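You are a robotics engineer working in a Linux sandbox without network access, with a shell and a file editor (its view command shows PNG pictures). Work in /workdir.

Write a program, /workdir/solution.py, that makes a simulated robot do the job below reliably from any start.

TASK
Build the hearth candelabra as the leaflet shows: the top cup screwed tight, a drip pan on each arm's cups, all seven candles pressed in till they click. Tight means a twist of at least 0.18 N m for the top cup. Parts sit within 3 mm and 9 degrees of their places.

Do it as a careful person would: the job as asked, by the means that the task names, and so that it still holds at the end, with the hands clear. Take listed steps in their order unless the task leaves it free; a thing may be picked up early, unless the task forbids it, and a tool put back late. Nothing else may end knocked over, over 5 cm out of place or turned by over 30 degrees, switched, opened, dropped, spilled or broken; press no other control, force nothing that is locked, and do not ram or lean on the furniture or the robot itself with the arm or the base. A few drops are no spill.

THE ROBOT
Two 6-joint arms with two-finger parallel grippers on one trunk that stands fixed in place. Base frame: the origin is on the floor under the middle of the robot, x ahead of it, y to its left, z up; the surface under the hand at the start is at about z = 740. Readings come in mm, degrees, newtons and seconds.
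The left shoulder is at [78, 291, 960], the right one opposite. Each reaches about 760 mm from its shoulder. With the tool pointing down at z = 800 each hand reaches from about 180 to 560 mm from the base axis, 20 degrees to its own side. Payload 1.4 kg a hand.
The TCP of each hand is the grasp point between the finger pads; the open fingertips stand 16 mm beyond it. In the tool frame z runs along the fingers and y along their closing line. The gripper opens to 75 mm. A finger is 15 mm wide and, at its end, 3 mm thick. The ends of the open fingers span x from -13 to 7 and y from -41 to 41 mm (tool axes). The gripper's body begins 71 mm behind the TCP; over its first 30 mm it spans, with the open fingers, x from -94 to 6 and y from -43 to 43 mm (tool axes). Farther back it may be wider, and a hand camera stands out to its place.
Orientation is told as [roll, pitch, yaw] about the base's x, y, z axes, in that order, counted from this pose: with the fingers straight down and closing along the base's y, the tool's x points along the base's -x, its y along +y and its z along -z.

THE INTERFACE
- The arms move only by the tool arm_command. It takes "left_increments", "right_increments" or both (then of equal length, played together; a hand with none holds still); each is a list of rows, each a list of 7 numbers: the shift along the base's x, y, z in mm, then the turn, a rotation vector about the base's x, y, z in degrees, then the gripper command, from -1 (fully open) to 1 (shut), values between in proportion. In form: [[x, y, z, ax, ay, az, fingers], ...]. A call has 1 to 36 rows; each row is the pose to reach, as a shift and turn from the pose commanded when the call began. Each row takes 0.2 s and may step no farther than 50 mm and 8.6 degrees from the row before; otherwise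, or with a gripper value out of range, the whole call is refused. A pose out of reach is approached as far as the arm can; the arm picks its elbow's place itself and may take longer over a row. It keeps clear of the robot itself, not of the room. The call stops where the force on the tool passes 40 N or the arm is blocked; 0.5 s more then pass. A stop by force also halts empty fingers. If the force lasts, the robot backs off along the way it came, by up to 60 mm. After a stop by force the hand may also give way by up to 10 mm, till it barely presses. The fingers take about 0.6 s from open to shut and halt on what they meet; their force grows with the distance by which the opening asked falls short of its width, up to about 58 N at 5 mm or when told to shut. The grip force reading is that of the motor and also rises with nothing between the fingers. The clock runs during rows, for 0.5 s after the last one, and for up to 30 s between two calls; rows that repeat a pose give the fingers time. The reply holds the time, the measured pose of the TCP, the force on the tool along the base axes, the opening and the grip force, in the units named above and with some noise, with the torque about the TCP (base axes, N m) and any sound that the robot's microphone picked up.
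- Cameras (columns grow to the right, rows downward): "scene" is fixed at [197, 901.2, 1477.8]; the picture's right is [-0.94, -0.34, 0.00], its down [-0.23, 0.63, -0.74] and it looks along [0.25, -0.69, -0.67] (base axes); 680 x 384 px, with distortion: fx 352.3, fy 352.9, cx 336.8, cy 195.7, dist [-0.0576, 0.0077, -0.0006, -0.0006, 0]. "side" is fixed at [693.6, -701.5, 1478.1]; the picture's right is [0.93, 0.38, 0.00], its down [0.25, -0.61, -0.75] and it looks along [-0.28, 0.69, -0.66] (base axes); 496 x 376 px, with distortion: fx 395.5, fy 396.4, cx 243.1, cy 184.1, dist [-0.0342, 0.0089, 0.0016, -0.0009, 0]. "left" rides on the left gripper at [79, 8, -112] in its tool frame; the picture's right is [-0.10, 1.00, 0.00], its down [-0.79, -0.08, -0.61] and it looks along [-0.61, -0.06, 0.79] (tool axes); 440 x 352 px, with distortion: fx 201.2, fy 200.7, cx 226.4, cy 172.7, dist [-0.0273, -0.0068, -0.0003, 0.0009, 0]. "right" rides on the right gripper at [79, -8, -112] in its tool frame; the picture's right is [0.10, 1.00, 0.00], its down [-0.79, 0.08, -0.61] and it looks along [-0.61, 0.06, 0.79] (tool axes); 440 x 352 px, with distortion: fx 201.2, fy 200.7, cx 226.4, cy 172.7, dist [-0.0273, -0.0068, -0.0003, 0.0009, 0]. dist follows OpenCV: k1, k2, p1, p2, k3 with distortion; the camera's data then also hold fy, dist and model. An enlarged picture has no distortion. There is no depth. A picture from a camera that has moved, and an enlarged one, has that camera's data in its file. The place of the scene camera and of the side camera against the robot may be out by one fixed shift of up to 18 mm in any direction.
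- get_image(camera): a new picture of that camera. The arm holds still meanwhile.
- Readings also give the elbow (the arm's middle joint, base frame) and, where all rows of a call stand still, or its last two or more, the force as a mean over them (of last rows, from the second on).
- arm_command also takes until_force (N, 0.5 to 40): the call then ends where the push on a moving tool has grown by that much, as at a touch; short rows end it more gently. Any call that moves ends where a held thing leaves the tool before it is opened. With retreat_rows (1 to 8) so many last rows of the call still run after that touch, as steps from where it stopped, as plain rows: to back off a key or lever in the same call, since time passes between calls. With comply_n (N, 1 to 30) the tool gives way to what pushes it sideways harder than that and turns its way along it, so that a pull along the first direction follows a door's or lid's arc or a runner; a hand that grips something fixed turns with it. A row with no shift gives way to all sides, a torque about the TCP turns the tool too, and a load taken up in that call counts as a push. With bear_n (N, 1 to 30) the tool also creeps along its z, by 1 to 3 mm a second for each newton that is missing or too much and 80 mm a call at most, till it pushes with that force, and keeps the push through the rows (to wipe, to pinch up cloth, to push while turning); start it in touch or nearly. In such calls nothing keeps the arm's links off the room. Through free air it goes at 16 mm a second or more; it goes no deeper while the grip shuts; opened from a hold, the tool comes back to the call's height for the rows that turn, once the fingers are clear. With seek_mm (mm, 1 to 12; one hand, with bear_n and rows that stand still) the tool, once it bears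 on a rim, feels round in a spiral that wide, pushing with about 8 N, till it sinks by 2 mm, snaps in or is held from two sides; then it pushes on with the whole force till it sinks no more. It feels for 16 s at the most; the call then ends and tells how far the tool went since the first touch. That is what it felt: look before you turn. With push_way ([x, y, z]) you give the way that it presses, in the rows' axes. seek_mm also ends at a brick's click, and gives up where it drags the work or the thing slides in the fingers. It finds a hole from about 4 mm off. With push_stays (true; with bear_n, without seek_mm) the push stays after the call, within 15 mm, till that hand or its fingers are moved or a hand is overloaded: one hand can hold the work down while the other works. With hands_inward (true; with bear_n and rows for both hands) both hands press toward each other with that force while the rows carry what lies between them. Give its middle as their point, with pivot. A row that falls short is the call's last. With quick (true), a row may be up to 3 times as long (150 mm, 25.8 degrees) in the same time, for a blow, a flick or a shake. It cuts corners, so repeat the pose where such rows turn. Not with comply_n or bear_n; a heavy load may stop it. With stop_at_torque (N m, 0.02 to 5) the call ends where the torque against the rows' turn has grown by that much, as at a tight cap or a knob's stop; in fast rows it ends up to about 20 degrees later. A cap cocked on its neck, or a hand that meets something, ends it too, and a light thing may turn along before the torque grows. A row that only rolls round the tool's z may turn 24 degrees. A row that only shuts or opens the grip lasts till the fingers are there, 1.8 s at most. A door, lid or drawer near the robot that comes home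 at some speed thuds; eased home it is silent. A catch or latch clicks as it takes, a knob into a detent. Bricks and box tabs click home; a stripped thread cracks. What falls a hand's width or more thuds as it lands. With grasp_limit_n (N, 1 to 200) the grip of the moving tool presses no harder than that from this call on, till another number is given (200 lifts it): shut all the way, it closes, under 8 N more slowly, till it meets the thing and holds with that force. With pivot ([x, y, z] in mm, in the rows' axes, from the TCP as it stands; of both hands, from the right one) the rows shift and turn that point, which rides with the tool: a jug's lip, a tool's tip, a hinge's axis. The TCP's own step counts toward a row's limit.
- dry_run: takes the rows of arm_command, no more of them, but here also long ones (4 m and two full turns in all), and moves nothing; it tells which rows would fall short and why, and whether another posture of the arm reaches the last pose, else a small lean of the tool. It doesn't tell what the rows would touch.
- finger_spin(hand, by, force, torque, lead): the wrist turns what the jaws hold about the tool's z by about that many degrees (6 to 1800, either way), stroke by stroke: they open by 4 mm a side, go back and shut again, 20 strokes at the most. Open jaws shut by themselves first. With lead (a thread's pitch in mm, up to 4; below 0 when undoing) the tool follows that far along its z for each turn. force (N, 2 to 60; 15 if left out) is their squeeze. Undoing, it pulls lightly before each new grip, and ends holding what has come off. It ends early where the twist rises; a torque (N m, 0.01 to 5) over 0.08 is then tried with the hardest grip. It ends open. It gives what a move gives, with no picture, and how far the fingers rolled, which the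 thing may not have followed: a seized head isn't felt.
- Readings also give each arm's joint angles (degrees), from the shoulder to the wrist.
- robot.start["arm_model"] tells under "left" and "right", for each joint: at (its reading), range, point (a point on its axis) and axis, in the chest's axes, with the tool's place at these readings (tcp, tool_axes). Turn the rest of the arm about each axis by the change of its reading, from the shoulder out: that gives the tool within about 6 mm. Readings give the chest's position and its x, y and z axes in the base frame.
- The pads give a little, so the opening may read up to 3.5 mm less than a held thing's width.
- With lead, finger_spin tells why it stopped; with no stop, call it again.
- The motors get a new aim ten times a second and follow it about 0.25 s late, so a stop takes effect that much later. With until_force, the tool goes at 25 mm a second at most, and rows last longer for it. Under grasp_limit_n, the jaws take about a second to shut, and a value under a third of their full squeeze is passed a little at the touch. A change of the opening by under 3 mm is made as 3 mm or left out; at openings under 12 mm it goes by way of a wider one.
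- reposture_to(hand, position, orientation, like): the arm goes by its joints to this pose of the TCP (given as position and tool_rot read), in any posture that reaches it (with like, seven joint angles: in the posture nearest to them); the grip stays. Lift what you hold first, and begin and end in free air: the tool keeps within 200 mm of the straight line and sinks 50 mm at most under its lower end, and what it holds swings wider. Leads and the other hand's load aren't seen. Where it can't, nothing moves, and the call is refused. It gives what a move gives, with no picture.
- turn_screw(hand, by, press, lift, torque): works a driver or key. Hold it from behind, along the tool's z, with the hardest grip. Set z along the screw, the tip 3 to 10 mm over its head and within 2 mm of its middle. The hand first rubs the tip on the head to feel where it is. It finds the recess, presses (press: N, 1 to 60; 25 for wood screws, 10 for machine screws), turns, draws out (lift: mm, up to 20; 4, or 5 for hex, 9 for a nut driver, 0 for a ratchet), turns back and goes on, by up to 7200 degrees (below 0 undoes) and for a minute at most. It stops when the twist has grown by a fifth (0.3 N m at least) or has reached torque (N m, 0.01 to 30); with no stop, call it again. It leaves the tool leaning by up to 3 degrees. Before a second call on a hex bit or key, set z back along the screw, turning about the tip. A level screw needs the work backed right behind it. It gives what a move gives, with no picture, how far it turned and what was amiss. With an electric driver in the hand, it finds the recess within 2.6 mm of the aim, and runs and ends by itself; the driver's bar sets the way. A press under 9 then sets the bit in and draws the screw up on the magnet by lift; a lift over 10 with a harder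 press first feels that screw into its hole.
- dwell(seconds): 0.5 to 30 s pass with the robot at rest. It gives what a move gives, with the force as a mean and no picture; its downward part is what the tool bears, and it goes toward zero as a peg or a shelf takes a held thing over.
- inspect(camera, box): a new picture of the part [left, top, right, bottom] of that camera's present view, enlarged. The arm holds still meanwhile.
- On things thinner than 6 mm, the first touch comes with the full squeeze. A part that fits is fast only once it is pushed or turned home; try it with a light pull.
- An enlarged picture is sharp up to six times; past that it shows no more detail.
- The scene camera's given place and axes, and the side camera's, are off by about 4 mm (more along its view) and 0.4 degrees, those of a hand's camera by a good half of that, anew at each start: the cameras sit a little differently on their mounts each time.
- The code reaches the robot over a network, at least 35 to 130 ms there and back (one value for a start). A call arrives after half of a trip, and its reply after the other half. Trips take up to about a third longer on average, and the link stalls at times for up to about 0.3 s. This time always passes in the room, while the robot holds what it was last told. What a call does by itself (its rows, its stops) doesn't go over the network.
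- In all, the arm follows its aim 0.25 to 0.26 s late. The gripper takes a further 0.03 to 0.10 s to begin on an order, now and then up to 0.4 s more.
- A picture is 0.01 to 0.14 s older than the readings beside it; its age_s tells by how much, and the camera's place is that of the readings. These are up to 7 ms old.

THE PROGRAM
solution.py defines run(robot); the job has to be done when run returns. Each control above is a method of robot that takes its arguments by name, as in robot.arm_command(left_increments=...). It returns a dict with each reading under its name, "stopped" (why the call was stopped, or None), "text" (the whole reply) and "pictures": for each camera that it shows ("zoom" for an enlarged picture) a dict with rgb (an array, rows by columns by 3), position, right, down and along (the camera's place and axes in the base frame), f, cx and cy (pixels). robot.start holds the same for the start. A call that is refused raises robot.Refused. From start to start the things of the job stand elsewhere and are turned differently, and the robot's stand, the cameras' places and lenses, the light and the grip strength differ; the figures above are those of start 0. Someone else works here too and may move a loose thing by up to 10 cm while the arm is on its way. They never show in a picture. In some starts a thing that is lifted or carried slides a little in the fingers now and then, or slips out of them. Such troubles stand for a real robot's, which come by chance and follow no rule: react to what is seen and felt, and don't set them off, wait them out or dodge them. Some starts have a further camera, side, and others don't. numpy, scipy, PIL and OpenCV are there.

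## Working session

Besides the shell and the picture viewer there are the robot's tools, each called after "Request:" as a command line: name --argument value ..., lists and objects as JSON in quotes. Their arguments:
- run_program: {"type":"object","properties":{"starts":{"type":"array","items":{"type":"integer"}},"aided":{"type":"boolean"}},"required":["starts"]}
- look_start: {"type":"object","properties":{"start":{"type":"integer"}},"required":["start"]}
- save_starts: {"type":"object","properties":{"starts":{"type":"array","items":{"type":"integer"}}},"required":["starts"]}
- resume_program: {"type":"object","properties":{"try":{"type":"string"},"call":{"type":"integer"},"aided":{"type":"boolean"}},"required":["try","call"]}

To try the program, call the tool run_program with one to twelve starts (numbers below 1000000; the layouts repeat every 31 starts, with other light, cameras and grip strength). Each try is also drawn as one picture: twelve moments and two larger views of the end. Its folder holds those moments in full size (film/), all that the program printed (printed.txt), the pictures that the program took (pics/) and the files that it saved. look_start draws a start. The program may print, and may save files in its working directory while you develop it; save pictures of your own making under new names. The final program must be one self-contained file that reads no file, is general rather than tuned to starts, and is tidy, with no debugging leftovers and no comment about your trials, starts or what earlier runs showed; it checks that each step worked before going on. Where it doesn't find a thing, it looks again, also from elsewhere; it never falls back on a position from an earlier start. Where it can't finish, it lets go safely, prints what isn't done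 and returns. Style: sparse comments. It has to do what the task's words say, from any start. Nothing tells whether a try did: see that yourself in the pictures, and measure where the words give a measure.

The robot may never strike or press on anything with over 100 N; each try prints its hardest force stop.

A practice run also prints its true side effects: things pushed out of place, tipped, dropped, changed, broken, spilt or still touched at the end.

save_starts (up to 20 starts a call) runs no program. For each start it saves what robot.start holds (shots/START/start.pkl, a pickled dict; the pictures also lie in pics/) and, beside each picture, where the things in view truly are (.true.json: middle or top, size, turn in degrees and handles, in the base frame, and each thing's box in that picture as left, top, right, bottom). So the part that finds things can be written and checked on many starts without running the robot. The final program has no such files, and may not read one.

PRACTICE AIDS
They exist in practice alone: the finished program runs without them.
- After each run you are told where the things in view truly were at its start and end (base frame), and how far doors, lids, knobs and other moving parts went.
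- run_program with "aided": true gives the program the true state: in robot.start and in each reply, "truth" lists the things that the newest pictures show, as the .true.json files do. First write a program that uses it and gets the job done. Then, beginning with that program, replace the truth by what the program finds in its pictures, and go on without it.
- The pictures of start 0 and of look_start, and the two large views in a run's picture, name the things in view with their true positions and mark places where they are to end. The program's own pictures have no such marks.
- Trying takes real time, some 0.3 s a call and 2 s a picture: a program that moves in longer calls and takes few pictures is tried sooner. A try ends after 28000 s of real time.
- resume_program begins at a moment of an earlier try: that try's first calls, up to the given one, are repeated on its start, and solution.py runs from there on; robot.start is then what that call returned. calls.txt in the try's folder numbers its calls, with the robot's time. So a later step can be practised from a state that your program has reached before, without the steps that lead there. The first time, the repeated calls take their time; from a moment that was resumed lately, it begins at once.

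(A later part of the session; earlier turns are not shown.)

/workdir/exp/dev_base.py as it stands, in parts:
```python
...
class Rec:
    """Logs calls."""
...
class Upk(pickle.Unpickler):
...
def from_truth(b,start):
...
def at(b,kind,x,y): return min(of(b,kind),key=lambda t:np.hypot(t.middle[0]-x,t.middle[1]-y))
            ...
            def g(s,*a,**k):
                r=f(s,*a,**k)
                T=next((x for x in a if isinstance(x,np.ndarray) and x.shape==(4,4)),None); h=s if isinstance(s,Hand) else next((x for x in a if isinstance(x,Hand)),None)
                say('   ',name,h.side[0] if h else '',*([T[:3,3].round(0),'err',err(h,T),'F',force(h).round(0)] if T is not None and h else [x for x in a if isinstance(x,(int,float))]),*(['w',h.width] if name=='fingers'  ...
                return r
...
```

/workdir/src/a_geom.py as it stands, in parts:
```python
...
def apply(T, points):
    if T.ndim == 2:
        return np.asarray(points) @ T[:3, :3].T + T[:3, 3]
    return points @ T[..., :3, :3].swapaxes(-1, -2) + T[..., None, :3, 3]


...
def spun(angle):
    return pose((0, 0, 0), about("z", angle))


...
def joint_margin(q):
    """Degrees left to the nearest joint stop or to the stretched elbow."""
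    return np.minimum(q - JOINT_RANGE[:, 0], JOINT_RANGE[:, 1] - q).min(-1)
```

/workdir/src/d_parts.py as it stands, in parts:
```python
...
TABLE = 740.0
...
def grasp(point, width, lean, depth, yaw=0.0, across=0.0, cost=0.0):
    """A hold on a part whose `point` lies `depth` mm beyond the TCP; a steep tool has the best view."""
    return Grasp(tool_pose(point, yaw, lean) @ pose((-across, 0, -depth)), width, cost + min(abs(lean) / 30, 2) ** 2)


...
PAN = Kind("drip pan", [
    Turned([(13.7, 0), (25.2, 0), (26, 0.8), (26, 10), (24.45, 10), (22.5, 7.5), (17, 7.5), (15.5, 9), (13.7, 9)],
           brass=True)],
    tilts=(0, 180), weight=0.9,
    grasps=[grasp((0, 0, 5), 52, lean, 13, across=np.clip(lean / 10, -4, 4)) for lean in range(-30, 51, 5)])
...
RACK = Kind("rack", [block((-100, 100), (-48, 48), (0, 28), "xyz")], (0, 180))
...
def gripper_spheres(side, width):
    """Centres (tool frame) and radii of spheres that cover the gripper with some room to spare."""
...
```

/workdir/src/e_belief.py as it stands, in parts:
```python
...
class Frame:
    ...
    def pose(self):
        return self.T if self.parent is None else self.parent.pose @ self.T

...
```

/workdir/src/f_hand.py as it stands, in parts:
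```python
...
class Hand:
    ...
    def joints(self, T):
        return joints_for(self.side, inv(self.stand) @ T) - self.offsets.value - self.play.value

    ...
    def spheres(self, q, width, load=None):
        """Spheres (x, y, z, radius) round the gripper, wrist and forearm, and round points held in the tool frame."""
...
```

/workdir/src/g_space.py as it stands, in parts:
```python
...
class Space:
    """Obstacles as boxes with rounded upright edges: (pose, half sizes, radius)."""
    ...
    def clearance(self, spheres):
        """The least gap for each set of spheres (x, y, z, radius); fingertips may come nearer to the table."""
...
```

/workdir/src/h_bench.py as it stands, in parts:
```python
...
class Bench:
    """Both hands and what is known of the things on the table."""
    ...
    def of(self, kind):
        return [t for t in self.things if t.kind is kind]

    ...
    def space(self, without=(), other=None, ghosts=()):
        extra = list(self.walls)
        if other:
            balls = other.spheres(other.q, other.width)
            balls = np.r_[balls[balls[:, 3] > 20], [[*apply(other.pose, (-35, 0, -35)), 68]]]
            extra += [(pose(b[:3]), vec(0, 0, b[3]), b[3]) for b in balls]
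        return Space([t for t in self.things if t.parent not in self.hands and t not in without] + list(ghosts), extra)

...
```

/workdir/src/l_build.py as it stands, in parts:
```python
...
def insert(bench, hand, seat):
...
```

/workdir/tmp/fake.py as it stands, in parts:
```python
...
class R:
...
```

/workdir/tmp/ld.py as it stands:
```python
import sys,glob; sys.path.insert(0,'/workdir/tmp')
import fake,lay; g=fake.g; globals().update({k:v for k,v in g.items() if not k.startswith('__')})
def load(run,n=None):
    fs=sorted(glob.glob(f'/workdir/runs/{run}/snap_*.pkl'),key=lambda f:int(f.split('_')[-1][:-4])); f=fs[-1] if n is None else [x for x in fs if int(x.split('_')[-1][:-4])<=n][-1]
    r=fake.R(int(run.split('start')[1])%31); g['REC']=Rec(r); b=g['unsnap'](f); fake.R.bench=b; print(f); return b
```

View /workdir/tmp/a.png

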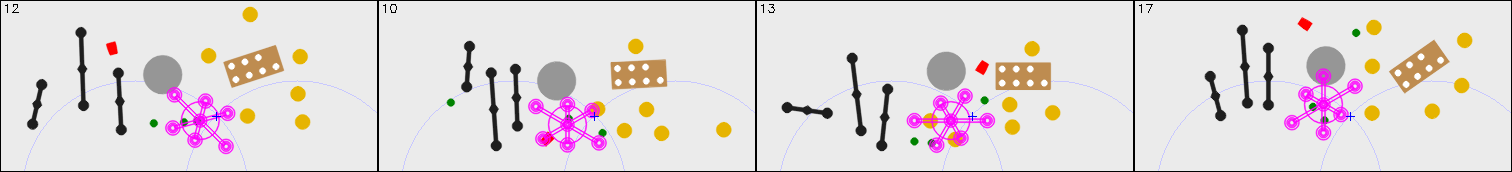

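```bash
cd /workdir && cat > tmp/t9.py <<'E'
import sys; sys.path.insert(0,'/workdir/tmp')
from ld import *
r=fake.R(12); R=g['REC']=Rec(r); b=Bench(R); from_truth(b,12); pan=at(b,PAN,728,-125); h=b.hands[1]
print('edges',b.table_edges[:,2])
for lean in (35,40,45,50,55,60):
  for depth,across in ((13,4),(16,4),(18,6),(18,0)):
    G=grasp((0,0,5),52,lean,depth,across=across)
    T=pan.pose@spun(np.arange(0,360,6))@G.pose
    q=h.joints(T); m=joint_margin(q); k=m.argmax(); sp=h.spheres(q[k],68)
    tips=apply(T[k],gripper_spheres('right',68)[:12,:3])[:,2].min()-TABLE
    print(lean,depth,across,'margin %.1f'%m[k],q[k].round(),'tips %.1f'%tips,'gap none %.1f rack %.1f all %.1f'%(Space([]).clearance(sp),Space(b.of(RACK)).clearance(sp),b.space([pan]).clearance(sp)))
E
OMP_NUM_THREADS=1 python3 tmp/t9.py; python3 - <<'E'
import json,glob,numpy as np
out=[]
for n in range(31):
    seen={}
    for f in glob.glob(f'/workdir/shots/{n}/pics/*.true.json'):
        for t in json.load(open(f))['things']: seen[(t['name'],tuple(t['centre']))]=t
    for (name,c) in seen:
        r=min(np.hypot(c[0]-60,c[1]-s) for s in(300,-300))
        if r>590: out.append((round(r),n,name))
print(sorted(out,reverse=True))
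E
```

```text
edges [ 258. -485. -780.]
35 13 4 margin -11.5 [ 20.  87.  14.  79. -35. -91.] tips 1.4 gap none -25.1 rack -25.1 all -25.1
35 16 4 margin -11.5 [ 20.  87.  14.  80. -35. -91.] tips 3.9 gap none -17.6 rack -17.6 all -20.1
35 18 6 margin -11.5 [ 20.  86.  14.  80. -35. -91.] tips 6.6 gap none -9.1 rack -13.8 all -18.0
35 18 0 margin -11.5 [ 20.  87.  14.  80. -35. -92.] tips 3.2 gap none -19.7 rack -19.7 all -19.7
40 13 4 margin -11.5 [ 21.  87.  14.  80. -40. -93.] tips 1.4 gap none -19.5 rack -19.5 all -20.9
40 16 4 margin -11.5 [ 21.  87.  14.  80. -40. -93.] tips 3.7 gap none -12.5 rack -14.0 all -19.1
40 18 6 margin -11.5 [ 21.  87.  14.  81. -40. -93.] tips 6.5 gap none -3.9 rack -13.1 all -17.7
40 18 0 margin -11.5 [ 22.  87.  14.  81. -40. -94.] tips 2.7 gap none -15.8 rack -15.8 all -19.8
45 13 4 margin -11.5 [ 22.  88.  14.  81. -45. -95.] tips 1.5 gap none -12.5 rack -13.8 all -22.3
45 16 4 margin -11.5 [ 23.  88.  14.  81. -45. -95.] tips 3.6 gap none -6.1 rack -14.2 all -20.4
45 18 6 margin -11.5 [ 23.  88.  14.  82. -45. -95.] tips 6.4 gap none 2.6 rack -12.0 all -18.3
45 18 0 margin -11.5 [ 23.  88.  14.  82. -45. -96.] tips 2.2 gap none -10.4 rack -13.3 all -20.0
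50 13 4 margin 8.7 [15. 82. 35. 14. -2. -1.] tips 1.5 gap none 6.2 rack -19.8 all -19.8
50 16 4 margin 11.4 [15. 80. 37. 13. -2. -1.] tips 3.5 gap none 10.1 rack -17.9 all -17.9
50 18 6 margin 11.7 [15. 80. 38. 13. -2. -1.] tips 6.3 gap none 13.0 rack -15.0 all -15.0
50 18 0 margin 15.4 [15. 78. 41. 10. -2. -1.] tips 1.7 gap none 6.8 rack -19.6 all -19.6
55 13 4 margin 23.3 [15. 76. 49. -0. -2. -1.] tips 1.6 gap none -5.2 rack -33.2 all -33.2
55 16 4 margin 25.1 [15. 75. 51. -1. -2. -1.] tips 3.4 gap none -3.5 rack -31.5 all -31.5
55 18 6 margin 25.6 [15. 75. 52. -1. -2. -1.] tips 6.1 gap none -0.7 rack -28.7 all -28.7
55 18 0 margin 27.7 [15. 74. 54. -3. -2. -1.] tips 1.2 gap none -5.7 rack -33.7 all -33.7
60 13 4 margin 32.4 [ 15.  74.  58. -12.  -2.  -1.] tips 1.8 gap none -18.8 rack -23.2 all -23.2
60 16 4 margin 34.0 [ 15.  73.  60. -13.  -2.  -1.] tips 3.3 gap none -17.3 rack -24.7 all -24.7
60 18 6 margin 34.5 [ 15.  72.  61. -13.  -2.  -1.] tips 6.0 gap none -14.5 rack -27.5 all -27.5
60 18 0 margin 35.9 [ 15.  72.  62. -14.  -2.  -1.] tips 0.8 gap none -19.7 rack -23.6 all -23.6
[(691, 12, 'drip pan'), (669, 25, 'brass sleeve'), (662, 17, 'brass sleeve'), (660, 16, 'drip pan'), (658, 26, 'top cup'), (656, 17, 'drip pan'), (655, 5, 'brass sleeve'), (646, 17, 'top cup'), (644, 16, 'drip pan'), (640, 27, 'top cup'), (640, 27, 'brass sleeve'), (637, 11, 'brass sleeve'), (631, 25, 'brass sleeve'), (628, 29, 'drip pan'), (625, 8, 'brass sleeve'), (620, 19, 'brass sleeve'), (620, 15, 'brass sleeve'), (620, 8, 'drip pan'), (618, 22, 'drip pan'), (616, 26, 'drip pan'), (610, 5, 'drip pan'), (609, 9, 'brass sleeve'), (606, 24, 'drip pan'), (604, 26, 'candelabra foot'), (603, 11, 'drip pan'), (597, 4, 'brass sleeve'), (595, 27, 'brass sleeve'), (594, 5, 'brass sleeve'), (591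, 7, 'brass sleeve')]
```

Request:
run_program --starts '[69,72,73,75,90,66,68,70,71,76,77,80]' --aided true

```text
start 69: the program ran to its end; ended at 1816 s after 886 calls; force stops 0; side effects: none; picture: runs/028_start69/film.png
truly, at the start (base frame, mm): candelabra foot middle [470.0, 123.0, 827.0], turned -115.0 degrees; brass sleeve middle [424.0, 251.0, 754.0], turned 10.0 degrees; long iron arm middle [533.0, 479.0, 760.0], turned 180.0 degrees; brass sleeve middle [502.0, 265.0, 754.0], turned 139.0 degrees; medium iron arm middle [444.0, 365.0, 760.0], turned -2.0 degrees; brass sleeve middle [596.0, 50.0, 754.0], turned -97.0 degrees; short iron arm middle [474.0, 618.0, 760.0], turned -121.0 degrees; drip pan middle [292.0, -299.0, 745.0], turned 145.0 degrees; drip pan middle [430.0, -259.0, 745.0], turned -117.0 degrees; drip pan middle [293.0, 4.0, 745.0], turned 5.0 degrees; drip pan middle [456.0, -44.0, 745.0], turned -155.0 degrees; drip pan middle [321.0, 109.0, 745.0], turned 99.0 degrees; drip pan middle [379.0, -167.0, 745.0], turned 51.0 degrees; top cup middle [335.0, 520.0, 756.0], turned 143.0 degrees; dinner candle middle [599.0, -66.0, 794.0], turned -112.0 degrees; dinner candle middle [580.0, -114.0, 794.0], turned -112.0 degrees
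truly, at the end (base frame, mm): candelabra foot middle [326.0, 40.0, 827.0], turned -120.0 degrees; brass sleeve middle [326.0, 41.0, 790.0], turned -85.0 degrees; long iron arm middle [326.0, 40.0, 824.0], turned 60.0 degrees; brass sleeve middle [326.0, 41.0, 832.0], turned 79.0 degrees; medium iron arm middle [326.0, 40.0, 866.0], turned -61.0 degrees; brass sleeve middle [326.0, 40.0, 874.0], turned -97.0 degrees; short iron arm middle [326.0, 40.0, 908.0], turned 179.0 degrees; drip pan middle [257.0, -76.0, 825.0], turned 157.0 degrees; drip pan middle [401.0, 38.0, 909.0], turned -71.0 degrees; drip pan middle [275.0, 131.0, 867.0], turned 14.0 degrees; drip pan middle [251.0, 42.0, 909.0], turned -146.0 degrees; drip pan middle [395.0, 157.0, 825.0], turned 134.0 degrees; drip pan middle [378.0, -51.0, 867.0], turned -10.0 degrees; top cup middle [326.0, 40.0, 922.0], turned -179.0 degrees; dinner candle middle [251.0, 41.0, 954.0], turned -76.0 degrees; dinner candle middle [275.0, 131.0, 912.0], turned -61.0 degrees
The candelabra is built.
calls 886 real 2178 cpu 91

start 72: the program ran to its end; ended at 1826 s after 866 calls; force stops 0; side effects: none; picture: runs/028_start72/film.png
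truly, at the start (base frame, mm): candelabra foot middle [482.0, 140.0, 827.0], turned 156.0 degrees; brass sleeve middle [289.0, -30.0, 754.0], turned -71.0 degrees; long iron arm middle [377.0, 373.0, 760.0], turned 4.0 degrees; brass sleeve middle [402.0, 532.0, 754.0], turned -83.0 degrees; medium iron arm middle [420.0, 289.0, 760.0], turned 2.0 degrees; brass sleeve middle [342.0, 95.0, 754.0], turned -6.0 degrees; short iron arm middle [535.0, 468.0, 760.0], turned 176.0 degrees; drip pan middle [298.0, -111.0, 745.0], turned -136.0 degrees; drip pan middle [301.0, -479.0, 745.0], turned 22.0 degrees; drip pan middle [288.0, -249.0, 745.0], turned 162.0 degrees; drip pan middle [378.0, -12.0, 745.0], turned -29.0 degrees; drip pan middle [376.0, -193.0, 745.0], turned -91.0 degrees; drip pan middle [610.0, -153.0, 745.0], turned -164.0 degrees; top cup middle [266.0, 175.0, 756.0], turned 137.0 degrees; dinner candle middle [476.0, -88.0, 794.0], turned -87.0 degrees; dinner candle middle [479.0, -140.0, 794.0], turned -87.0 degrees
truly, at the end (base frame, mm): candelabra foot middle [322.0, 98.0, 827.0], turned 119.0 degrees; brass sleeve middle [322.0, 99.0, 832.0], turned -167.0 degrees; long iron arm middle [322.0, 98.0, 824.0], turned -120.0 degrees; brass sleeve middle [322.0, 99.0, 874.0], turned -156.0 degrees; medium iron arm middle [322.0, 98.0, 866.0], turned -61.0 degrees; brass sleeve middle [322.0, 98.0, 790.0], turned -89.0 degrees; short iron arm middle [322.0, 99.0, 908.0], turned 179.0 degrees; drip pan middle [391.0, 214.0, 825.0], turned -52.0 degrees; drip pan middle [373.0, 6.0, 867.0], turned 21.0 degrees; drip pan middle [253.0, -19.0, 825.0], turned 161.0 degrees; drip pan middle [247.0, 100.0, 909.0], turned 105.0 degrees; drip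 pan middle [271.0, 190.0, 867.0], turned -44.0 degrees; drip pan middle [397.0, 98.0, 909.0], turned 159.0 degrees; top cup middle [322.0, 98.0, 922.0], turned -45.0 degrees; dinner candle middle [391.0, 215.0, 870.0], turned -37.0 degrees; dinner candle middle [373.0, 6.0, 912.0], turned -61.0 degrees
The candelabra is built.
calls 866 real 2124 cpu 105

start 73: the program ran to its end; ended at 1869 s after 925 calls; force stops 0; side effects: none; picture: runs/028_start73/film.png
truly, at the start (base frame, mm): candelabra foot middle [500.0, 66.0, 827.0], turned -90.0 degrees; brass sleeve middle [666.0, 104.0, 754.0], turned 41.0 degrees; long iron arm middle [466.0, 380.0, 760.0], turned -3.0 degrees; brass sleeve middle [297.0, 110.0, 754.0], turned -142.0 degrees; medium iron arm middle [449.0, 314.0, 760.0], turned 0.0 degrees; brass sleeve middle [532.0, 175.0, 754.0], turned -158.0 degrees; short iron arm middle [546.0, 522.0, 760.0], turned -42.0 degrees; drip pan middle [367.0, 220.0, 745.0], turned 69.0 degrees; drip pan middle [360.0, 24.0, 745.0], turned -149.0 degrees; drip pan middle [315.0, -279.0, 745.0], turned -158.0 degrees; drip pan middle [459.0, -168.0, 745.0], turned -32.0 degrees; drip pan middle [614.0, -62.0, 745.0], turned 39.0 degrees; drip pan middle [360.0, -64.0, 745.0], turned -153.0 degrees; top cup middle [626.0, 264.0, 756.0], turned -63.0 degrees; dinner candle middle [546.0, -150.0, 794.0], turned -94.0 degrees; dinner candle middle [542.0, -202.0, 794.0], turned -94.0 degrees
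truly, at the end (base frame, mm): candelabra foot middle [326.0, 23.0, 827.0], turned -121.0 degrees; brass sleeve middle [326.0, 23.0, 874.0], turned 5.0 degrees; long iron arm middle [326.0, 23.0, 824.0], turned 59.0 degrees; brass sleeve middle [325.0, 23.0, 790.0], turned 132.0 degrees; medium iron arm middle [326.0, 23.0, 866.0], turned -61.0 degrees; brass sleeve middle [326.0, 23.0, 832.0], turned -23.0 degrees; short iron arm middle [326.0, 23.0, 908.0], turned -1.0 degrees; drip pan middle [250.0, 26.0, 909.0], turned 43.0 degrees; drip pan middle [395.0, 139.0, 825.0], turned -101.0 degrees; drip pan middle [276.0, 116.0, 867.0], turned -112.0 degrees; drip pan middle [377.0, -69.0, 867.0], turned -128.0 degrees; drip pan middle [402.0, 22.0, 909.0], turned 63.0 degrees; drip pan middle [256.0, -93.0, 825.0], turned 179.0 degrees; top cup middle [326.0, 23.0, 922.0], turned -153.0 degrees; dinner candle middle [251.0, 25.0, 954.0], turned -50.0 degrees; dinner candle middle [377.0, -69.0, 912.0], turned -59.0 degrees
The candelabra is built.
calls 925 real 2065 cpu 95

start 75: the program ran to its end; ended at 2136 s after 1015 calls; force stops 0; side effects: none; picture: runs/028_start75/film.png
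truly, at the start (base frame, mm): candelabra foot middle [518.0, 97.0, 827.0], turned 68.0 degrees; brass sleeve middle [258.0, 215.0, 754.0], turned -4.0 degrees; long iron arm middle [432.0, 429.0, 760.0], turned 7.0 degrees; brass sleeve middle [410.0, -45.0, 754.0], turned 9.0 degrees; medium iron arm middle [347.0, 325.0, 760.0], turned 174.0 degrees; brass sleeve middle [252.0, 151.0, 754.0], turned 60.0 degrees; short iron arm middle [373.0, 612.0, 760.0], turned -98.0 degrees; drip pan middle [334.0, 156.0, 745.0], turned 164.0 degrees; drip pan middle [311.0, -148.0, 745.0], turned -73.0 degrees; drip pan middle [364.0, -297.0, 745.0], turned -164.0 degrees; drip pan middle [265.0, 64.0, 745.0], turned 5.0 degrees; drip pan middle [601.0, -221.0, 745.0], turned 49.0 degrees; drip pan middle [394.0, -138.0, 745.0], turned -104.0 degrees; top cup middle [532.0, -37.0, 756.0], turned -30.0 degrees; dinner candle middle [474.0, -110.0, 794.0], turned -90.0 degrees; dinner candle middle [474.0, -162.0, 794.0], turned -90.0 degrees
truly, at the end (base frame, mm): candelabra foot middle [335.0, 78.0, 827.0], turned 29.0 degrees; brass sleeve middle [335.0, 78.0, 790.0], turned -105.0 degrees; long iron arm middle [335.0, 78.0, 824.0], turned -92.0 degrees; brass sleeve middle [335.0, 78.0, 874.0], turned 14.0 degrees; medium iron arm middle [335.0, 78.0, 866.0], turned 149.0 degrees; brass sleeve middle [335.0, 79.0, 832.0], turned -20.0 degrees; short iron arm middle [335.0, 78.0, 908.0], turned -152.0 degrees; drip pan middle [340.0, 213.0, 825.0], turned -130.0 degrees; drip pan middle [426.0, 23.0, 867.0], turned -56.0 degrees; drip pan middle [246.0, 133.0, 867.0], turned 45.0 degrees; drip pan middle [331.0, -56.0, 825.0], turned -9.0 degrees; drip pan middle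 [401.0, 114.0, 909.0], turned 68.0 degrees; drip pan middle [270.0, 43.0, 909.0], turned 147.0 degrees; top cup middle [335.0, 78.0, 922.0], turned -156.0 degrees; dinner candle middle [339.0, 213.0, 870.0], turned -68.0 degrees; dinner candle middle [425.0, 24.0, 912.0], turned -67.0 degrees
The candelabra is built.
calls 1015 real 2398 cpu 107

start 90: the program ran to its end; ended at 2134 s after 1022 calls; force stops 0; side effects: none; picture: runs/028_start90/film.png
truly, at the start (base frame, mm): candelabra foot middle [474.0, 250.0, 827.0], turned 101.0 degrees; brass sleeve middle [282.0, 337.0, 754.0], turned -7.0 degrees; long iron arm middle [589.0, 482.0, 760.0], turned 1.0 degrees; brass sleeve middle [270.0, 182.0, 754.0], turned 169.0 degrees; medium iron arm middle [466.0, 676.0, 760.0], turned -1.0 degrees; brass sleeve middle [351.0, 327.0, 754.0], turned 178.0 degrees; short iron arm middle [329.0, 559.0, 760.0], turned -7.0 degrees; drip pan middle [543.0, -201.0, 745.0], turned -24.0 degrees; drip pan middle [421.0, -153.0, 745.0], turned 9.0 degrees; drip pan middle [400.0, -356.0, 745.0], turned -10.0 degrees; drip pan middle [342.0, 188.0, 745.0], turned -109.0 degrees; drip pan middle [277.0, 94.0, 745.0], turned 153.0 degrees; drip pan middle [341.0, -19.0, 745.0], turned -52.0 degrees; top cup middle [424.0, 113.0, 756.0], turned 0.0 degrees; dinner candle middle [500.0, 62.0, 794.0], turned -94.0 degrees; dinner candle middle [496.0, 10.0, 794.0], turned -94.0 degrees
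truly, at the end (base frame, mm): candelabra foot middle [320.0, 160.0, 827.0], turned 59.0 degrees; brass sleeve middle [320.0, 160.0, 832.0], turned -127.0 degrees; long iron arm middle [320.0, 160.0, 824.0], turned -122.0 degrees; brass sleeve middle [320.0, 159.0, 874.0], turned -103.0 degrees; medium iron arm middle [320.0, 160.0, 866.0], turned -61.0 degrees; brass sleeve middle [320.0, 160.0, 790.0], turned 60.0 degrees; short iron arm middle [320.0, 160.0, 908.0], turned -1.0 degrees; drip pan middle [370.0, 68.0, 867.0], turned 24.0 degrees; drip pan middle [396.0, 158.0, 909.0], turned 31.0 degrees; drip pan middle [246.0, 161.0, 909.0], turned 61.0 degrees; drip pan middle [250.0, 45.0, 825.0], turned -155.0 degrees; drip pan middle [268.0, 252.0, 867.0], turned 122.0 degrees; drip pan middle [392.0, 275.0, 825.0], turned 6.0 degrees; top cup middle [320.0, 160.0, 922.0], turned -93.0 degrees; dinner candle middle [391.0, 275.0, 870.0], turned -88.0 degrees; dinner candle middle [269.0, 252.0, 912.0], turned -131.0 degrees
The candelabra is built.
calls 1022 real 2349 cpu 102

start 66: the program ran to its end; ended at 1224 s after 605 calls; force stops 0; side effects: cd pan2 is still touched; picture: runs/028_start66/film.png
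truly, at the start (base frame, mm): candelabra foot middle [454.0, 17.0, 827.0], turned -89.0 degrees; brass sleeve middle [505.0, 131.0, 754.0], turned -19.0 degrees; long iron arm middle [500.0, 338.0, 760.0], turned 176.0 degrees; brass sleeve middle [347.0, 148.0, 754.0], turned 80.0 degrees; medium iron arm middle [420.0, 260.0, 760.0], turned -2.0 degrees; brass sleeve middle [579.0, 5.0, 754.0], turned 86.0 degrees; short iron arm middle [426.0, 480.0, 760.0], turned -109.0 degrees; drip pan middle [278.0, -185.0, 745.0], turned 113.0 degrees; drip pan middle [293.0, -6.0, 745.0], turned -142.0 degrees; drip pan middle [357.0, -334.0, 745.0], turned 8.0 degrees; drip pan middle [480.0, -110.0, 745.0], turned -62.0 degrees; drip pan middle [488.0, -489.0, 745.0], turned 57.0 degrees; drip pan middle [265.0, -343.0, 745.0], turned -112.0 degrees; top cup middle [400.0, 187.0, 756.0], turned 96.0 degrees; dinner candle middle [482.0, -204.0, 794.0], turned -94.0 degrees; dinner candle middle [479.0, -256.0, 794.0], turned -94.0 degrees
truly, at the end (base frame, mm): candelabra foot middle [319.0, -13.0, 827.0], turned -120.0 degrees; brass sleeve middle [319.0, -12.0, 832.0], turned -39.0 degrees; long iron arm middle [319.0, -13.0, 824.0], turned -120.0 degrees; brass sleeve middle [320.0, -13.0, 790.0], turned -179.0 degrees; medium iron arm middle [319.0, -13.0, 866.0], turned -60.0 degrees; brass sleeve middle [319.0, -13.0, 874.0], turned 121.0 degrees; short iron arm middle [319.0, -13.0, 908.0], turned 180.0 degrees; drip pan middle [282.0, -554.0, 745.0], turned 26.0 degrees; drip pan middle [363.0, -453.0, 745.0], turned 129.0 degrees; drip pan middle [253.0, -515.0, 978.0], turned -17.0 degrees; drip pan middle [251.0, -130.0, 825.0], turned -81.0 degrees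; drip pan middle [488.0, -489.0, 745.0], turned 57.0 degrees; drip pan middle [265.0, -343.0, 745.0], turned -112.0 degrees; top cup middle [319.0, -13.0, 922.0], turned -12.0 degrees; dinner candle middle [483.0, -204.0, 794.0], turned -94.0 degrees; dinner candle middle [479.0, -256.0, 794.0], turned -95.0 degrees
Stopped: there is no place for the drip pan. Not done: drip pan on the long arm, drip pan on the medium arm, drip pan on the medium arm, drip pan on the short arm, drip pan on the short arm, candle on the long arm, candle on the long arm, candle on the medium arm, candle on the medium arm, candle on the short arm, candle on the short arm, candle in the top cup.
calls 605 real 1343 cpu 81

start 68: the program ran to its end; ended at 1374 s after 709 calls; force stops 0; side effects: none; picture: runs/028_start68/film.png
truly, at the start (base frame, mm): candelabra foot middle [399.0, -104.0, 827.0], turned 2.0 degrees; brass sleeve middle [228.0, -133.0, 754.0], turned -9.0 degrees; long iron arm middle [339.0, 286.0, 760.0], turned 10.0 degrees; brass sleeve middle [266.0, -41.0, 754.0], turned 84.0 degrees; medium iron arm middle [336.0, 168.0, 760.0], turned -8.0 degrees; brass sleeve middle [541.0, -16.0, 754.0], turned 69.0 degrees; short iron arm middle [370.0, 468.0, 760.0], turned 113.0 degrees; drip pan middle [315.0, -453.0, 745.0], turned -55.0 degrees; drip pan middle [401.0, -544.0, 745.0], turned 88.0 degrees; drip pan middle [221.0, -325.0, 745.0], turned -6.0 degrees; drip pan middle [200.0, -406.0, 745.0], turned 83.0 degrees; drip pan middle [537.0, -118.0, 745.0], turned 178.0 degrees; drip pan middle [621.0, -306.0, 745.0], turned -168.0 degrees; top cup middle [487.0, 53.0, 756.0], turned -175.0 degrees; dinner candle middle [420.0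, -262.0, 794.0], turned -90.0 degrees; dinner candle middle [421.0, -314.0, 794.0], turned -90.0 degrees
truly, at the end (base frame, mm): candelabra foot middle [312.0, -17.0, 827.0], turned 60.0 degrees; brass sleeve middle [311.0, -18.0, 790.0], turned 73.0 degrees; long iron arm middle [312.0, -17.0, 824.0], turned 60.0 degrees; brass sleeve middle [311.0, -18.0, 832.0], turned -165.0 degrees; medium iron arm middle [312.0, -17.0, 866.0], turned 120.0 degrees; brass sleeve middle [312.0, -17.0, 874.0], turned -78.0 degrees; short iron arm middle [312.0, -17.0, 908.0], turned -1.0 degrees; drip pan middle [244.0, -134.0, 825.0], turned -7.0 degrees; drip pan middle [259.0, 73.0, 867.0], turned -105.0 degrees; drip pan middle [365.0, -108.0, 867.0], turned -19.0 degrees; drip pan middle [200.0, -406.0, 745.0], turned 83.0 degrees; drip pan middle [379.0, 99.0, 825.0], turned -168.0 degrees; drip pan middle [621.0, -306.0, 745.0], turned -168.0 degrees; top cup middle [312.0, -17.0, 922.0], turned -76.0 degrees; dinner candle middle [420.0, -262.0, 794.0], turned -90.0 degrees; dinner candle middle [421.0, -314.0, 794.0], turned -90.0 degrees
Stopped: the drip pan isn't where it was. Not done: drip pan on the short arm, drip pan on the short arm, candle on the long arm, candle on the long arm, candle on the medium arm, candle on the medium arm, candle on the short arm, candle on the short arm, candle in the top cup.
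calls 709 real 1378 cpu 95

start 70: the program ran to its end; ended at 4041 s after 2066 calls; force stops 0; side effects: cd pan1 on the floor; picture: runs/028_start70/film.png
truly, at the start (base frame, mm): candelabra foot middle [496.0, 3.0, 827.0], turned 171.0 degrees; brass sleeve middle [604.0, 127.0, 754.0], turned 17.0 degrees; long iron arm middle [504.0, 266.0, 760.0], turned 2.0 degrees; brass sleeve middle [621.0, 24.0, 754.0], turned 158.0 degrees; medium iron arm middle [421.0, 174.0, 760.0], turned 0.0 degrees; brass sleeve middle [621.0, 179.0, 754.0], turned -5.0 degrees; short iron arm middle [429.0, 423.0, 760.0], turned -97.0 degrees; drip pan middle [355.0, -75.0, 745.0], turned -149.0 degrees; drip pan middle [363.0, -160.0, 745.0], turned 70.0 degrees; drip pan middle [348.0, -358.0, 745.0], turned 33.0 degrees; drip pan middle [640.0, -80.0, 745.0], turned -9.0 degrees; drip pan middle [357.0, -252.0, 745.0], turned -142.0 degrees; drip pan middle [580.0, -164.0, 745.0], turned 51.0 degrees; top cup middle [547.0, 374.0, 756.0], turned 67.0 degrees; dinner candle middle [517.0, -267.0, 794.0], turned -110.0 degrees; dinner candle middle [499.0, -315.0, 794.0], turned -110.0 degrees
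truly, at the end (base frame, mm): candelabra foot middle [333.0, 23.0, 827.0], turned 76.0 degrees; brass sleeve middle [333.0, 22.0, 790.0], turned -62.0 degrees; long iron arm middle [333.0, 23.0, 824.0], turned -44.0 degrees; brass sleeve middle [333.0, 22.0, 874.0], turned 151.0 degrees; medium iron arm middle [333.0, 22.0, 866.0], turned 16.0 degrees; brass sleeve middle [332.0, 23.0, 832.0], turned 111.0 degrees; short iron arm middle [333.0, 23.0, 908.0], turned 75.0 degrees; drip pan middle [232.0, -5.0, 867.0], turned -110.0 degrees; drip pan middle [905.0, 858.0, 5.0], turned 99.0 degrees; drip pan middle [430.0, -71.0, 825.0], turned 37.0 degrees; drip pan middle [351.0, 95.0, 909.0], turned 36.0 degrees; drip pan middle [236.0, 118.0, 825.0], turned 20.0 degrees; drip pan middle [434.0, 51.0, 867.0], turned 81.0 degrees; top cup middle [333.0, 23.0, 922.0], turned -7.0 degrees; dinner candle middle [517.0, -267.0, 794.0], turned -110.0 degrees; dinner candle middle [499.0, -315.0, 794.0], turned -110.0 degrees
Stopped: no drip pan can be brought to its place. Not done: drip pan on the short arm, candle on the long arm, candle on the long arm, candle on the medium arm, candle on the medium arm, candle on the short arm, candle on the short arm, candle in the top cup.
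calls 2066 real 3399 cpu 129

start 71: the program ran to its end; ended at 1806 s after 869 calls; force stops 0; side effects: none; picture: runs/028_start71/film.png
truly, at the start (base frame, mm): candelabra foot middle [475.0, 64.0, 827.0], turned 157.0 degrees; brass sleeve middle [667.0, 349.0, 754.0], turned -164.0 degrees; long iron arm middle [435.0, 259.0, 760.0], turned -1.0 degrees; brass sleeve middle [301.0, -78.0, 754.0], turned -51.0 degrees; medium iron arm middle [442.0, 198.0, 760.0], turned 1.0 degrees; brass sleeve middle [298.0, 85.0, 754.0], turned 108.0 degrees; short iron arm middle [392.0, 354.0, 760.0], turned -178.0 degrees; drip pan middle [327.0, -305.0, 745.0], turned -83.0 degrees; drip pan middle [470.0, -253.0, 745.0], turned -103.0 degrees; drip pan middle [350.0, -399.0, 745.0], turned -40.0 degrees; drip pan middle [542.0, -163.0, 745.0], turned -147.0 degrees; drip pan middle [348.0, -548.0, 745.0], turned 9.0 degrees; drip pan middle [539.0, -537.0, 745.0], turned -39.0 degrees; top cup middle [548.0, 437.0, 756.0], turned 18.0 degrees; dinner candle middle [545.0, -262.0, 794.0], turned -88.0 degrees; dinner candle middle [547.0, -314.0, 794.0], turned -88.0 degrees
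truly, at the end (base frame, mm): candelabra foot middle [354.0, 39.0, 827.0], turned -165.0 degrees; brass sleeve middle [354.0, 39.0, 874.0], turned 150.0 degrees; long iron arm middle [354.0, 39.0, 824.0], turned -46.0 degrees; brass sleeve middle [354.0, 39.0, 832.0], turned -85.0 degrees; medium iron arm middle [354.0, 39.0, 866.0], turned 14.0 degrees; brass sleeve middle [354.0, 39.0, 790.0], turned -11.0 degrees; short iron arm middle [354.0, 39.0, 908.0], turned 74.0 degrees; drip pan middle [260.0, 136.0, 825.0], turned 65.0 degrees; drip pan middle [333.0, -33.0, 909.0], turned -166.0 degrees; drip pan middle [253.0, 14.0, 867.0], turned 44.0 degrees; drip pan middle [375.0, 111.0, 909.0], turned -122.0 degrees; drip pan middle [449.0, -58.0, 825.0], turned 129.0 degrees; drip pan middle [456.0, 65.0, 867.0], turned 35.0 degrees; top cup middle [354.0, 39.0, 922.0], turned -171.0 degrees; dinner candle middle [260.0, 136.0, 870.0], turned -32.0 degrees; dinner candle middle [252.0, 13.0, 912.0], turned -22.0 degrees
The candelabra is built.
calls 869 real 2101 cpu 87

start 76: the program ran to its end; ended at 1856 s after 900 calls; force stops 0; side effects: none; picture: runs/028_start76/film.png
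truly, at the start (base frame, mm): candelabra foot middle [515.0, 90.0, 827.0], turned -41.0 degrees; brass sleeve middle [293.0, 402.0, 754.0], turned -179.0 degrees; long iron arm middle [478.0, 459.0, 760.0], turned -4.0 degrees; brass sleeve middle [302.0, -15.0, 754.0], turned 99.0 degrees; medium iron arm middle [466.0, 374.0, 760.0], turned 4.0 degrees; brass sleeve middle [303.0, 306.0, 754.0], turned -154.0 degrees; short iron arm middle [404.0, 636.0, 760.0], turned 127.0 degrees; drip pan middle [438.0, 257.0, 745.0], turned -179.0 degrees; drip pan middle [269.0, -239.0, 745.0], turned 154.0 degrees; drip pan middle [289.0, -408.0, 745.0], turned 98.0 degrees; drip pan middle [478.0, -363.0, 745.0], turned -113.0 degrees; drip pan middle [349.0, 172.0, 745.0], turned 90.0 degrees; drip pan middle [364.0, -282.0, 745.0], turned -156.0 degrees; top cup middle [280.0, 201.0, 756.0], turned 108.0 degrees; dinner candle middle [482.0, -64.0, 794.0], turned -99.0 degrees; dinner candle middle [474.0, -116.0, 794.0], turned -99.0 degrees
truly, at the end (base frame, mm): candelabra foot middle [315.0, 20.0, 827.0], turned -61.0 degrees; brass sleeve middle [314.0, 20.0, 832.0], turned -169.0 degrees; long iron arm middle [314.0, 20.0, 824.0], turned -121.0 degrees; brass sleeve middle [314.0, 20.0, 874.0], turned -14.0 degrees; medium iron arm middle [314.0, 20.0, 866.0], turned -61.0 degrees; brass sleeve middle [315.0, 20.0, 790.0], turned -109.0 degrees; short iron arm middle [315.0, 21.0, 908.0], turned -2.0 degrees; drip pan middle [384.0, 136.0, 825.0], turned -167.0 degrees; drip pan middle [389.0, 17.0, 909.0], turned 129.0 degrees; drip pan middle [364.0, -71.0, 867.0], turned 109.0 degrees; drip pan middle [263.0, 112.0, 867.0], turned 62.0 degrees; drip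 pan middle [245.0, -96.0, 825.0], turned 39.0 degrees; drip pan middle [239.0, 22.0, 909.0], turned -121.0 degrees; top cup middle [315.0, 20.0, 922.0], turned -57.0 degrees; dinner candle middle [384.0, 136.0, 870.0], turned -47.0 degrees; dinner candle middle [389.0, 18.0, 954.0], turned -73.0 degrees
The candelabra is built.
calls 900 real 2129 cpu 92

start 77: the program ran to its end; ended at 2776 s after 1414 calls; force stops 0; side effects: cd pan2 on the floor; picture: runs/028_start77/film.png
truly, at the start (base frame, mm): candelabra foot middle [485.0, 217.0, 827.0], turned 171.0 degrees; brass sleeve middle [371.0, 264.0, 754.0], turned 26.0 degrees; long iron arm middle [519.0, 486.0, 760.0], turned -179.0 degrees; brass sleeve middle [293.0, 296.0, 754.0], turned 161.0 degrees; medium iron arm middle [489.0, 393.0, 760.0], turned 11.0 degrees; brass sleeve middle [678.0, 246.0, 754.0], turned 42.0 degrees; short iron arm middle [458.0, 626.0, 760.0], turned -128.0 degrees; drip pan middle [320.0, 74.0, 745.0], turned -119.0 degrees; drip pan middle [445.0, -147.0, 745.0], turned 28.0 degrees; drip pan middle [332.0, -225.0, 745.0], turned 152.0 degrees; drip pan middle [423.0, 18.0, 745.0], turned -163.0 degrees; drip pan middle [341.0, -126.0, 745.0], turned -177.0 degrees; drip pan middle [397.0, -328.0, 745.0], turned 156.0 degrees; top cup middle [562.0, 85.0, 756.0], turned 78.0 degrees; dinner candle middle [557.0, -7.0, 794.0], turned -82.0 degrees; dinner candle middle [565.0, -58.0, 794.0], turned -82.0 degrees
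truly, at the end (base frame, mm): candelabra foot middle [332.0, 62.0, 827.0], turned 120.0 degrees; brass sleeve middle [332.0, 63.0, 790.0], turned -90.0 degrees; long iron arm middle [332.0, 62.0, 824.0], turned 59.0 degrees; brass sleeve middle [331.0, 62.0, 832.0], turned -152.0 degrees; medium iron arm middle [332.0, 62.0, 866.0], turned -61.0 degrees; brass sleeve middle [332.0, 62.0, 874.0], turned 5.0 degrees; short iron arm middle [332.0, 62.0, 908.0], turned 179.0 degrees; drip pan middle [402.0, 178.0, 825.0], turned -68.0 degrees; drip pan middle [383.0, -29.0, 867.0], turned -42.0 degrees; drip pan middle [-76.0, -258.0, 5.0], turned -71.0 degrees; drip pan middle [262.0, -54.0, 825.0], turned -142.0 degrees; drip pan middle [279.0, 154.0, 867.0], turned -32.0 degrees; drip pan middle [258.0, 64.0, 909.0], turned -146.0 degrees; top cup middle [332.0, 62.0, 922.0], turned 21.0 degrees; dinner candle middle [557.0, -7.0, 794.0], turned -82.0 degrees; dinner candle middle [565.0, -58.0, 794.0], turned -82.0 degrees
Stopped: no drip pan can be brought to its place. Not done: drip pan on the short arm, candle on the long arm, candle on the long arm, candle on the medium arm, candle on the medium arm, candle on the short arm, candle on the short arm, candle in the top cup.
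calls 1414 real 2234 cpu 92

start 80: the program ran to its end; ended at 8302 s after 6339 calls; force stops 0; side effects: none; picture: runs/028_start80/film.png
truly, at the start (base frame, mm): candelabra foot middle [537.0, 73.0, 827.0], turned 66.0 degrees; brass sleeve middle [427.0, 434.0, 754.0], turned 33.0 degrees; long iron arm middle [394.0, 380.0, 760.0], turned -1.0 degrees; brass sleeve middle [316.0, 205.0, 754.0], turned -159.0 degrees; medium iron arm middle [514.0, 240.0, 760.0], turned -8.0 degrees; brass sleeve middle [243.0, 107.0, 754.0], turned 24.0 degrees; short iron arm middle [480.0, 565.0, 760.0], turned 14.0 degrees; drip pan middle [279.0, -13.0, 745.0], turned -14.0 degrees; drip pan middle [472.0, -77.0, 745.0], turned -107.0 degrees; drip pan middle [286.0, -239.0, 745.0], turned 124.0 degrees; drip pan middle [401.0, -169.0, 745.0], turned -141.0 degrees; drip pan middle [371.0, -50.0, 745.0], turned -168.0 degrees; drip pan middle [270.0, -114.0, 745.0], turned 50.0 degrees; top cup middle [327.0, 85.0, 756.0], turned 14.0 degrees; dinner candle middle [536.0, -164.0, 794.0], turned -95.0 degrees; dinner candle middle [531.0, -216.0, 794.0], turned -95.0 degrees
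truly, at the end (base frame, mm): candelabra foot middle [318.0, 26.0, 827.0], turned 61.0 degrees; brass sleeve middle [318.0, 26.0, 832.0], turned -158.0 degrees; long iron arm middle [318.0, 26.0, 824.0], turned 61.0 degrees; brass sleeve middle [318.0, 25.0, 874.0], turned 138.0 degrees; medium iron arm middle [318.0, 26.0, 866.0], turned -59.0 degrees; brass sleeve middle [318.0, 26.0, 790.0], turned -65.0 degrees; short iron arm middle [318.0, 26.0, 908.0], turned 0.0 degrees; drip pan middle [393.0, 25.0, 909.0], turned -26.0 degrees; drip pan middle [385.0, 144.0, 825.0], turned -143.0 degrees; drip pan middle [243.0, 24.0, 909.0], turned 96.0 degrees; drip pan middle [264.0, 116.0, 867.0], turned 5.0 degrees; drip pan middle [373.0, -63.0, 867.0], turned 143.0 degrees; drip pan middle [252.0, -92.0, 825.0], turned 6.0 degrees; top cup middle [318.0, 26.0, 922.0], turned 15.0 degrees; dinner candle middle [264.0, 116.0, 912.0], turned -41.0 degrees; dinner candle middle [531.0, -216.0, 794.0], turned -95.0 degrees
Stopped: no candle can be brought to its place. Not done: candle on the short arm, candle in the top cup.
calls 6339 real 8224 cpu 960
```

```bash
cd /workdir; for s in 66 68 70 77; do echo "== $s"; grep -n "TROUBLE\|STOP\|MOVE\|REFIT\|SOUND" runs/028_start$s/notes.txt | grep -v "torque grew" | cut -c1-150 | head -24; done
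```

```text
== 66
243:[121 162s] MOVE drip pan [289.9   -9.74 745.03] to [ 360. -460.  740.] right -0.24 0.00
263:[144 222s] MOVE drip pan [ 274.24 -189.58  745.  ] to [ 280. -560.  740.] right -0.23 0.00
283:[164 267s] MOVE foot [452.49  11.66 826.34] to [320.   -20.   739.33] right -0.91 0.44
515:[357 707s] MOVE top cup [400.15 182.93 755.69] to [400. 240. 740.] left -3.32 1.78
724:[580 1184s] TROUBLE the drip pan can't be put down as it is held
733:[589 1202s] TROUBLE something is in the hand's way
736:[591 1204s] TROUBLE there is no place for the drip pan
739:[593 1207s] TROUBLE there is no place for the drip pan
742:[595 1210s] TROUBLE there is no place for the drip pan
745:[597 1212s] TROUBLE there is no place for the drip pan
748:[599 1214s] TROUBLE there is no place for the drip pan
751:[601 1215s] TROUBLE there is no place for the drip pan
== 68
201:[91 116s] MOVE top cup [496.22  51.78 755.69] to [ 280. -560.  740.] right -3.20 1.78
222:[116 187s] MOVE sleeve [ 237.48 -131.11  754.  ] to [ 320. -240.  740.] right -0.26 0.00
239:[134 223s] MOVE sleeve [276.14 -39.91 754.  ] to [400. 220. 740.] left -0.22 0.00
260:[155 271s] MOVE foot [ 408.11 -105.19  826.35] to [320.   -20.   739.33] right -0.41 0.00
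750:[601 1229s] TROUBLE the drip pan isn't where it was
765:[609 1237s] TROUBLE the drip pan isn't where it was
794:[629 1264s] TROUBLE the drip pan isn't where it was
823:[649 1291s] TROUBLE the drip pan isn't where it was
851:[668 1318s] TROUBLE the drip pan isn't where it was
867:[677 1328s] TROUBLE the drip pan isn't where it was
883:[686 1338s] TROUBLE the drip pan isn't where it was
911:[705 1365s] TROUBLE the drip pan isn't where it was
== 70
178:[71 82s] MOVE drip pan [358.06 -76.61 745.02] to [ 320. -520.  740.] right -0.22 0.00
198:[91 131s] MOVE foot [500.76   1.97 826.34] to [335.    20.   739.33] left -1.17 0.69
243:[137 234s] TROUBLE the foot has moved
257:[151 266s] MOVE sleeve [301.04 -61.63 753.99] to [320. 520. 740.] left -0.22 0.00
274:[169 303s] MOVE foot [391.51  76.19 826.33] to [335.    20.   739.33] left -0.44 0.00
509:[369 762s] MOVE top cup [552.81 373.07 755.7 ] to [420.46 321.2  755.7 ] left -4.37 4.00
528:[390 812s] MOVE top cup [398.23 320.33 755.59] to [400. 320. 740.] left -3.09 1.78
724:[603 1264s] SOUND ['heard: thud']
741:[618 1281s] TROUBLE the drip pan on the long arm isn't on the candelabra
1245:[1225 2431s] TROUBLE the drip pan isn't in the fingers
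1424:[1448 2865s] TROUBLE no drip pan can be brought to its place
1488:[1536 3032s] TROUBLE no drip pan can be brought to its place
1552:[1624 3200s] TROUBLE no drip pan can be brought to its place
1616:[1712 3368s] TROUBLE no drip pan can be brought to its place
1680:[1800 3534s] TROUBLE no drip pan can be brought to its place
1744:[1888 3701s] TROUBLE no drip pan can be brought to its place
1808:[1976 3868s] TROUBLE no drip pan can be brought to its place
1872:[2064 4035s] TROUBLE no drip pan can be brought to its place
== 77
159:[70 93s] MOVE drip pan [321.14  73.21 745.01] to [300. 560. 740.] left -0.22 0.00
179:[92 148s] MOVE drip pan [424.48  18.63 744.99] to [ 360. -440.  740.] right -0.27 0.00
201:[117 211s] MOVE foot [488.25 216.64 826.33] to [335.    60.   739.33] left -0.56 0.11
429:[306 636s] MOVE top cup [564.38  85.51 755.66] to [400. 300. 740.] left -3.49 1.78
594:[484 1007s] STOP arm_command stopped in row 7 (right hand): the held thing left the tool; the commanded pose is now the measured one
595:[484 1007s] TROUBLE the drip pan slipped out of the fingers
718:[584 1215s] STOP arm_command stopped in row 22 (right hand): the held thing left the tool; the commanded pose is now the measured one
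719:[584 1215s] SOUND ['heard: thud']
720:[584 1215s] TROUBLE the drip pan slipped out of the fingers
721:[585 1216s] SOUND ['heard: thud, thud']
889:[794 1610s] TROUBLE no drip pan can be brought to its place
954:[883 1776s] TROUBLE no drip pan can be brought to its place
1018:[971 1942s] TROUBLE no drip pan can be brought to its place
1083:[1060 2107s] TROUBLE no drip pan can be brought to its place
1147:[1148 2272s] TROUBLE no drip pan can be brought to its place
1211:[1236 2438s] TROUBLE no drip pan can be brought to its place
1275:[1324 2604s] TROUBLE no drip pan can be brought to its place
1339:[1412 2770s] TROUBLE no drip pan can be brought to its place
```

```bash
cd /workdir && for s in 80 69 72 73 75 90 71 76; do echo "== $s"; grep -n "TROUBLE\|STOP\|REFIT\|SOUND" runs/028_start$s/notes.txt | grep -v "torque grew\|held thing left" | cut -c1-130 | head -12; done
```

```text
== 80
373:[252 347s] TROUBLE the top cup isn't where it was
689:[510 735s] TROUBLE the foot slipped out of the fingers
2315:[1880 2501s] TROUBLE no short arm can be brought to its place
4097:[3460 4687s] TROUBLE the drip pan slipped out of the fingers
4731:[4023 5459s] SOUND ['heard: snap']
4949:[4217 5734s] SOUND ['heard: snap']
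5173:[4418 6009s] SOUND ['heard: snap']
5391:[4612 6276s] SOUND ['heard: snap']
5614:[4811 6539s] SOUND ['heard: snap']
5837:[5002 6744s] TROUBLE no candle can be brought to its place
6058:[5195 6948s] TROUBLE no candle can be brought to its place
6279:[5388 7166s] TROUBLE no candle can be brought to its place
== 69
373:[248 497s] TROUBLE something is in the hand's way
823:[666 1376s] SOUND ['heard: snap']
871:[708 1460s] SOUND ['heard: snap']
905:[738 1519s] SOUND ['heard: snap']
948:[775 1590s] SOUND ['heard: snap']
992:[814 1669s] SOUND ['heard: snap']
1030:[847 1732s] SOUND ['heard: snap']
1065:[879 1801s] SOUND ['heard: snap']
== 72
219:[98 166s] TROUBLE the top cup isn't where it was
708:[544 1156s] TROUBLE the drip pan slipped out of the fingers
844:[656 1398s] SOUND ['heard: snap']
885:[692 1470s] SOUND ['heard: snap']
920:[724 1536s] SOUND ['heard: snap']
955:[754 1595s] SOUND ['heard: snap']
1003:[796 1680s] SOUND ['heard: snap']
1038:[827 1745s] SOUND ['heard: snap']
1073:[858 1809s] SOUND ['heard: snap']
== 73
371:[247 499s] TROUBLE the medium arm slipped out of the fingers
502:[351 685s] TROUBLE the short arm doesn't go on
906:[732 1490s] SOUND ['heard: snap']
941:[762 1550s] SOUND ['heard: snap']
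980:[795 1613s] SOUND ['heard: snap']
1015:[825 1671s] SOUND ['heard: snap']
1050:[855 1729s] SOUND ['heard: snap']
1085:[885 1787s] SOUND ['heard: snap']
1121:[918 1854s] SOUND ['heard: snap']
== 75
861:[713 1510s] SOUND ['heard: thud']
862:[713 1510s] TROUBLE the drip pan slipped out of the fingers
977:[811 1719s] SOUND ['heard: snap']
1021:[851 1805s] SOUND ['heard: snap']
1056:[882 1870s] SOUND ['heard: snap']
1092:[913 1930s] SOUND ['heard: snap']
1129:[945 1993s] SOUND ['heard: snap']
1164:[975 2054s] SOUND ['heard: snap']
1200:[1007 2120s] SOUND ['heard: snap']
== 90
348:[264 522s] TROUBLE the long arm doesn't go on
773:[656 1372s] TROUBLE the drip pan isn't where it was
933:[792 1656s] SOUND ['heard: snap']
985:[839 1749s] SOUND ['heard: snap']
1023:[875 1827s] SOUND ['heard: snap']
1069:[916 1911s] SOUND ['heard: snap']
1106:[950 1988s] SOUND ['heard: snap']
1145:[985 2061s] SOUND ['heard: snap']
1179:[1015 2121s] SOUND ['heard: snap']
== 71
810:[658 1386s] SOUND ['heard: snap']
850:[694 1462s] SOUND ['heard: snap']
890:[729 1526s] SOUND ['heard: snap']
929:[763 1592s] SOUND ['heard: snap']
968:[798 1664s] SOUND ['heard: snap']
1006:[831 1729s] SOUND ['heard: snap']
1040:[861 1790s] SOUND ['heard: snap']
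== 76
269:[165 315s] TROUBLE the long arm has moved
847:[691 1452s] SOUND ['heard: snap']
892:[730 1529s] SOUND ['heard: snap']
930:[763 1594s] SOUND ['heard: snap']
969:[796 1656s] SOUND ['heard: snap']
1005:[827 1716s] SOUND ['heard: snap']
1040:[857 1774s] SOUND ['heard: snap']
1082:[893 1842s] SOUND ['heard: snap']
```

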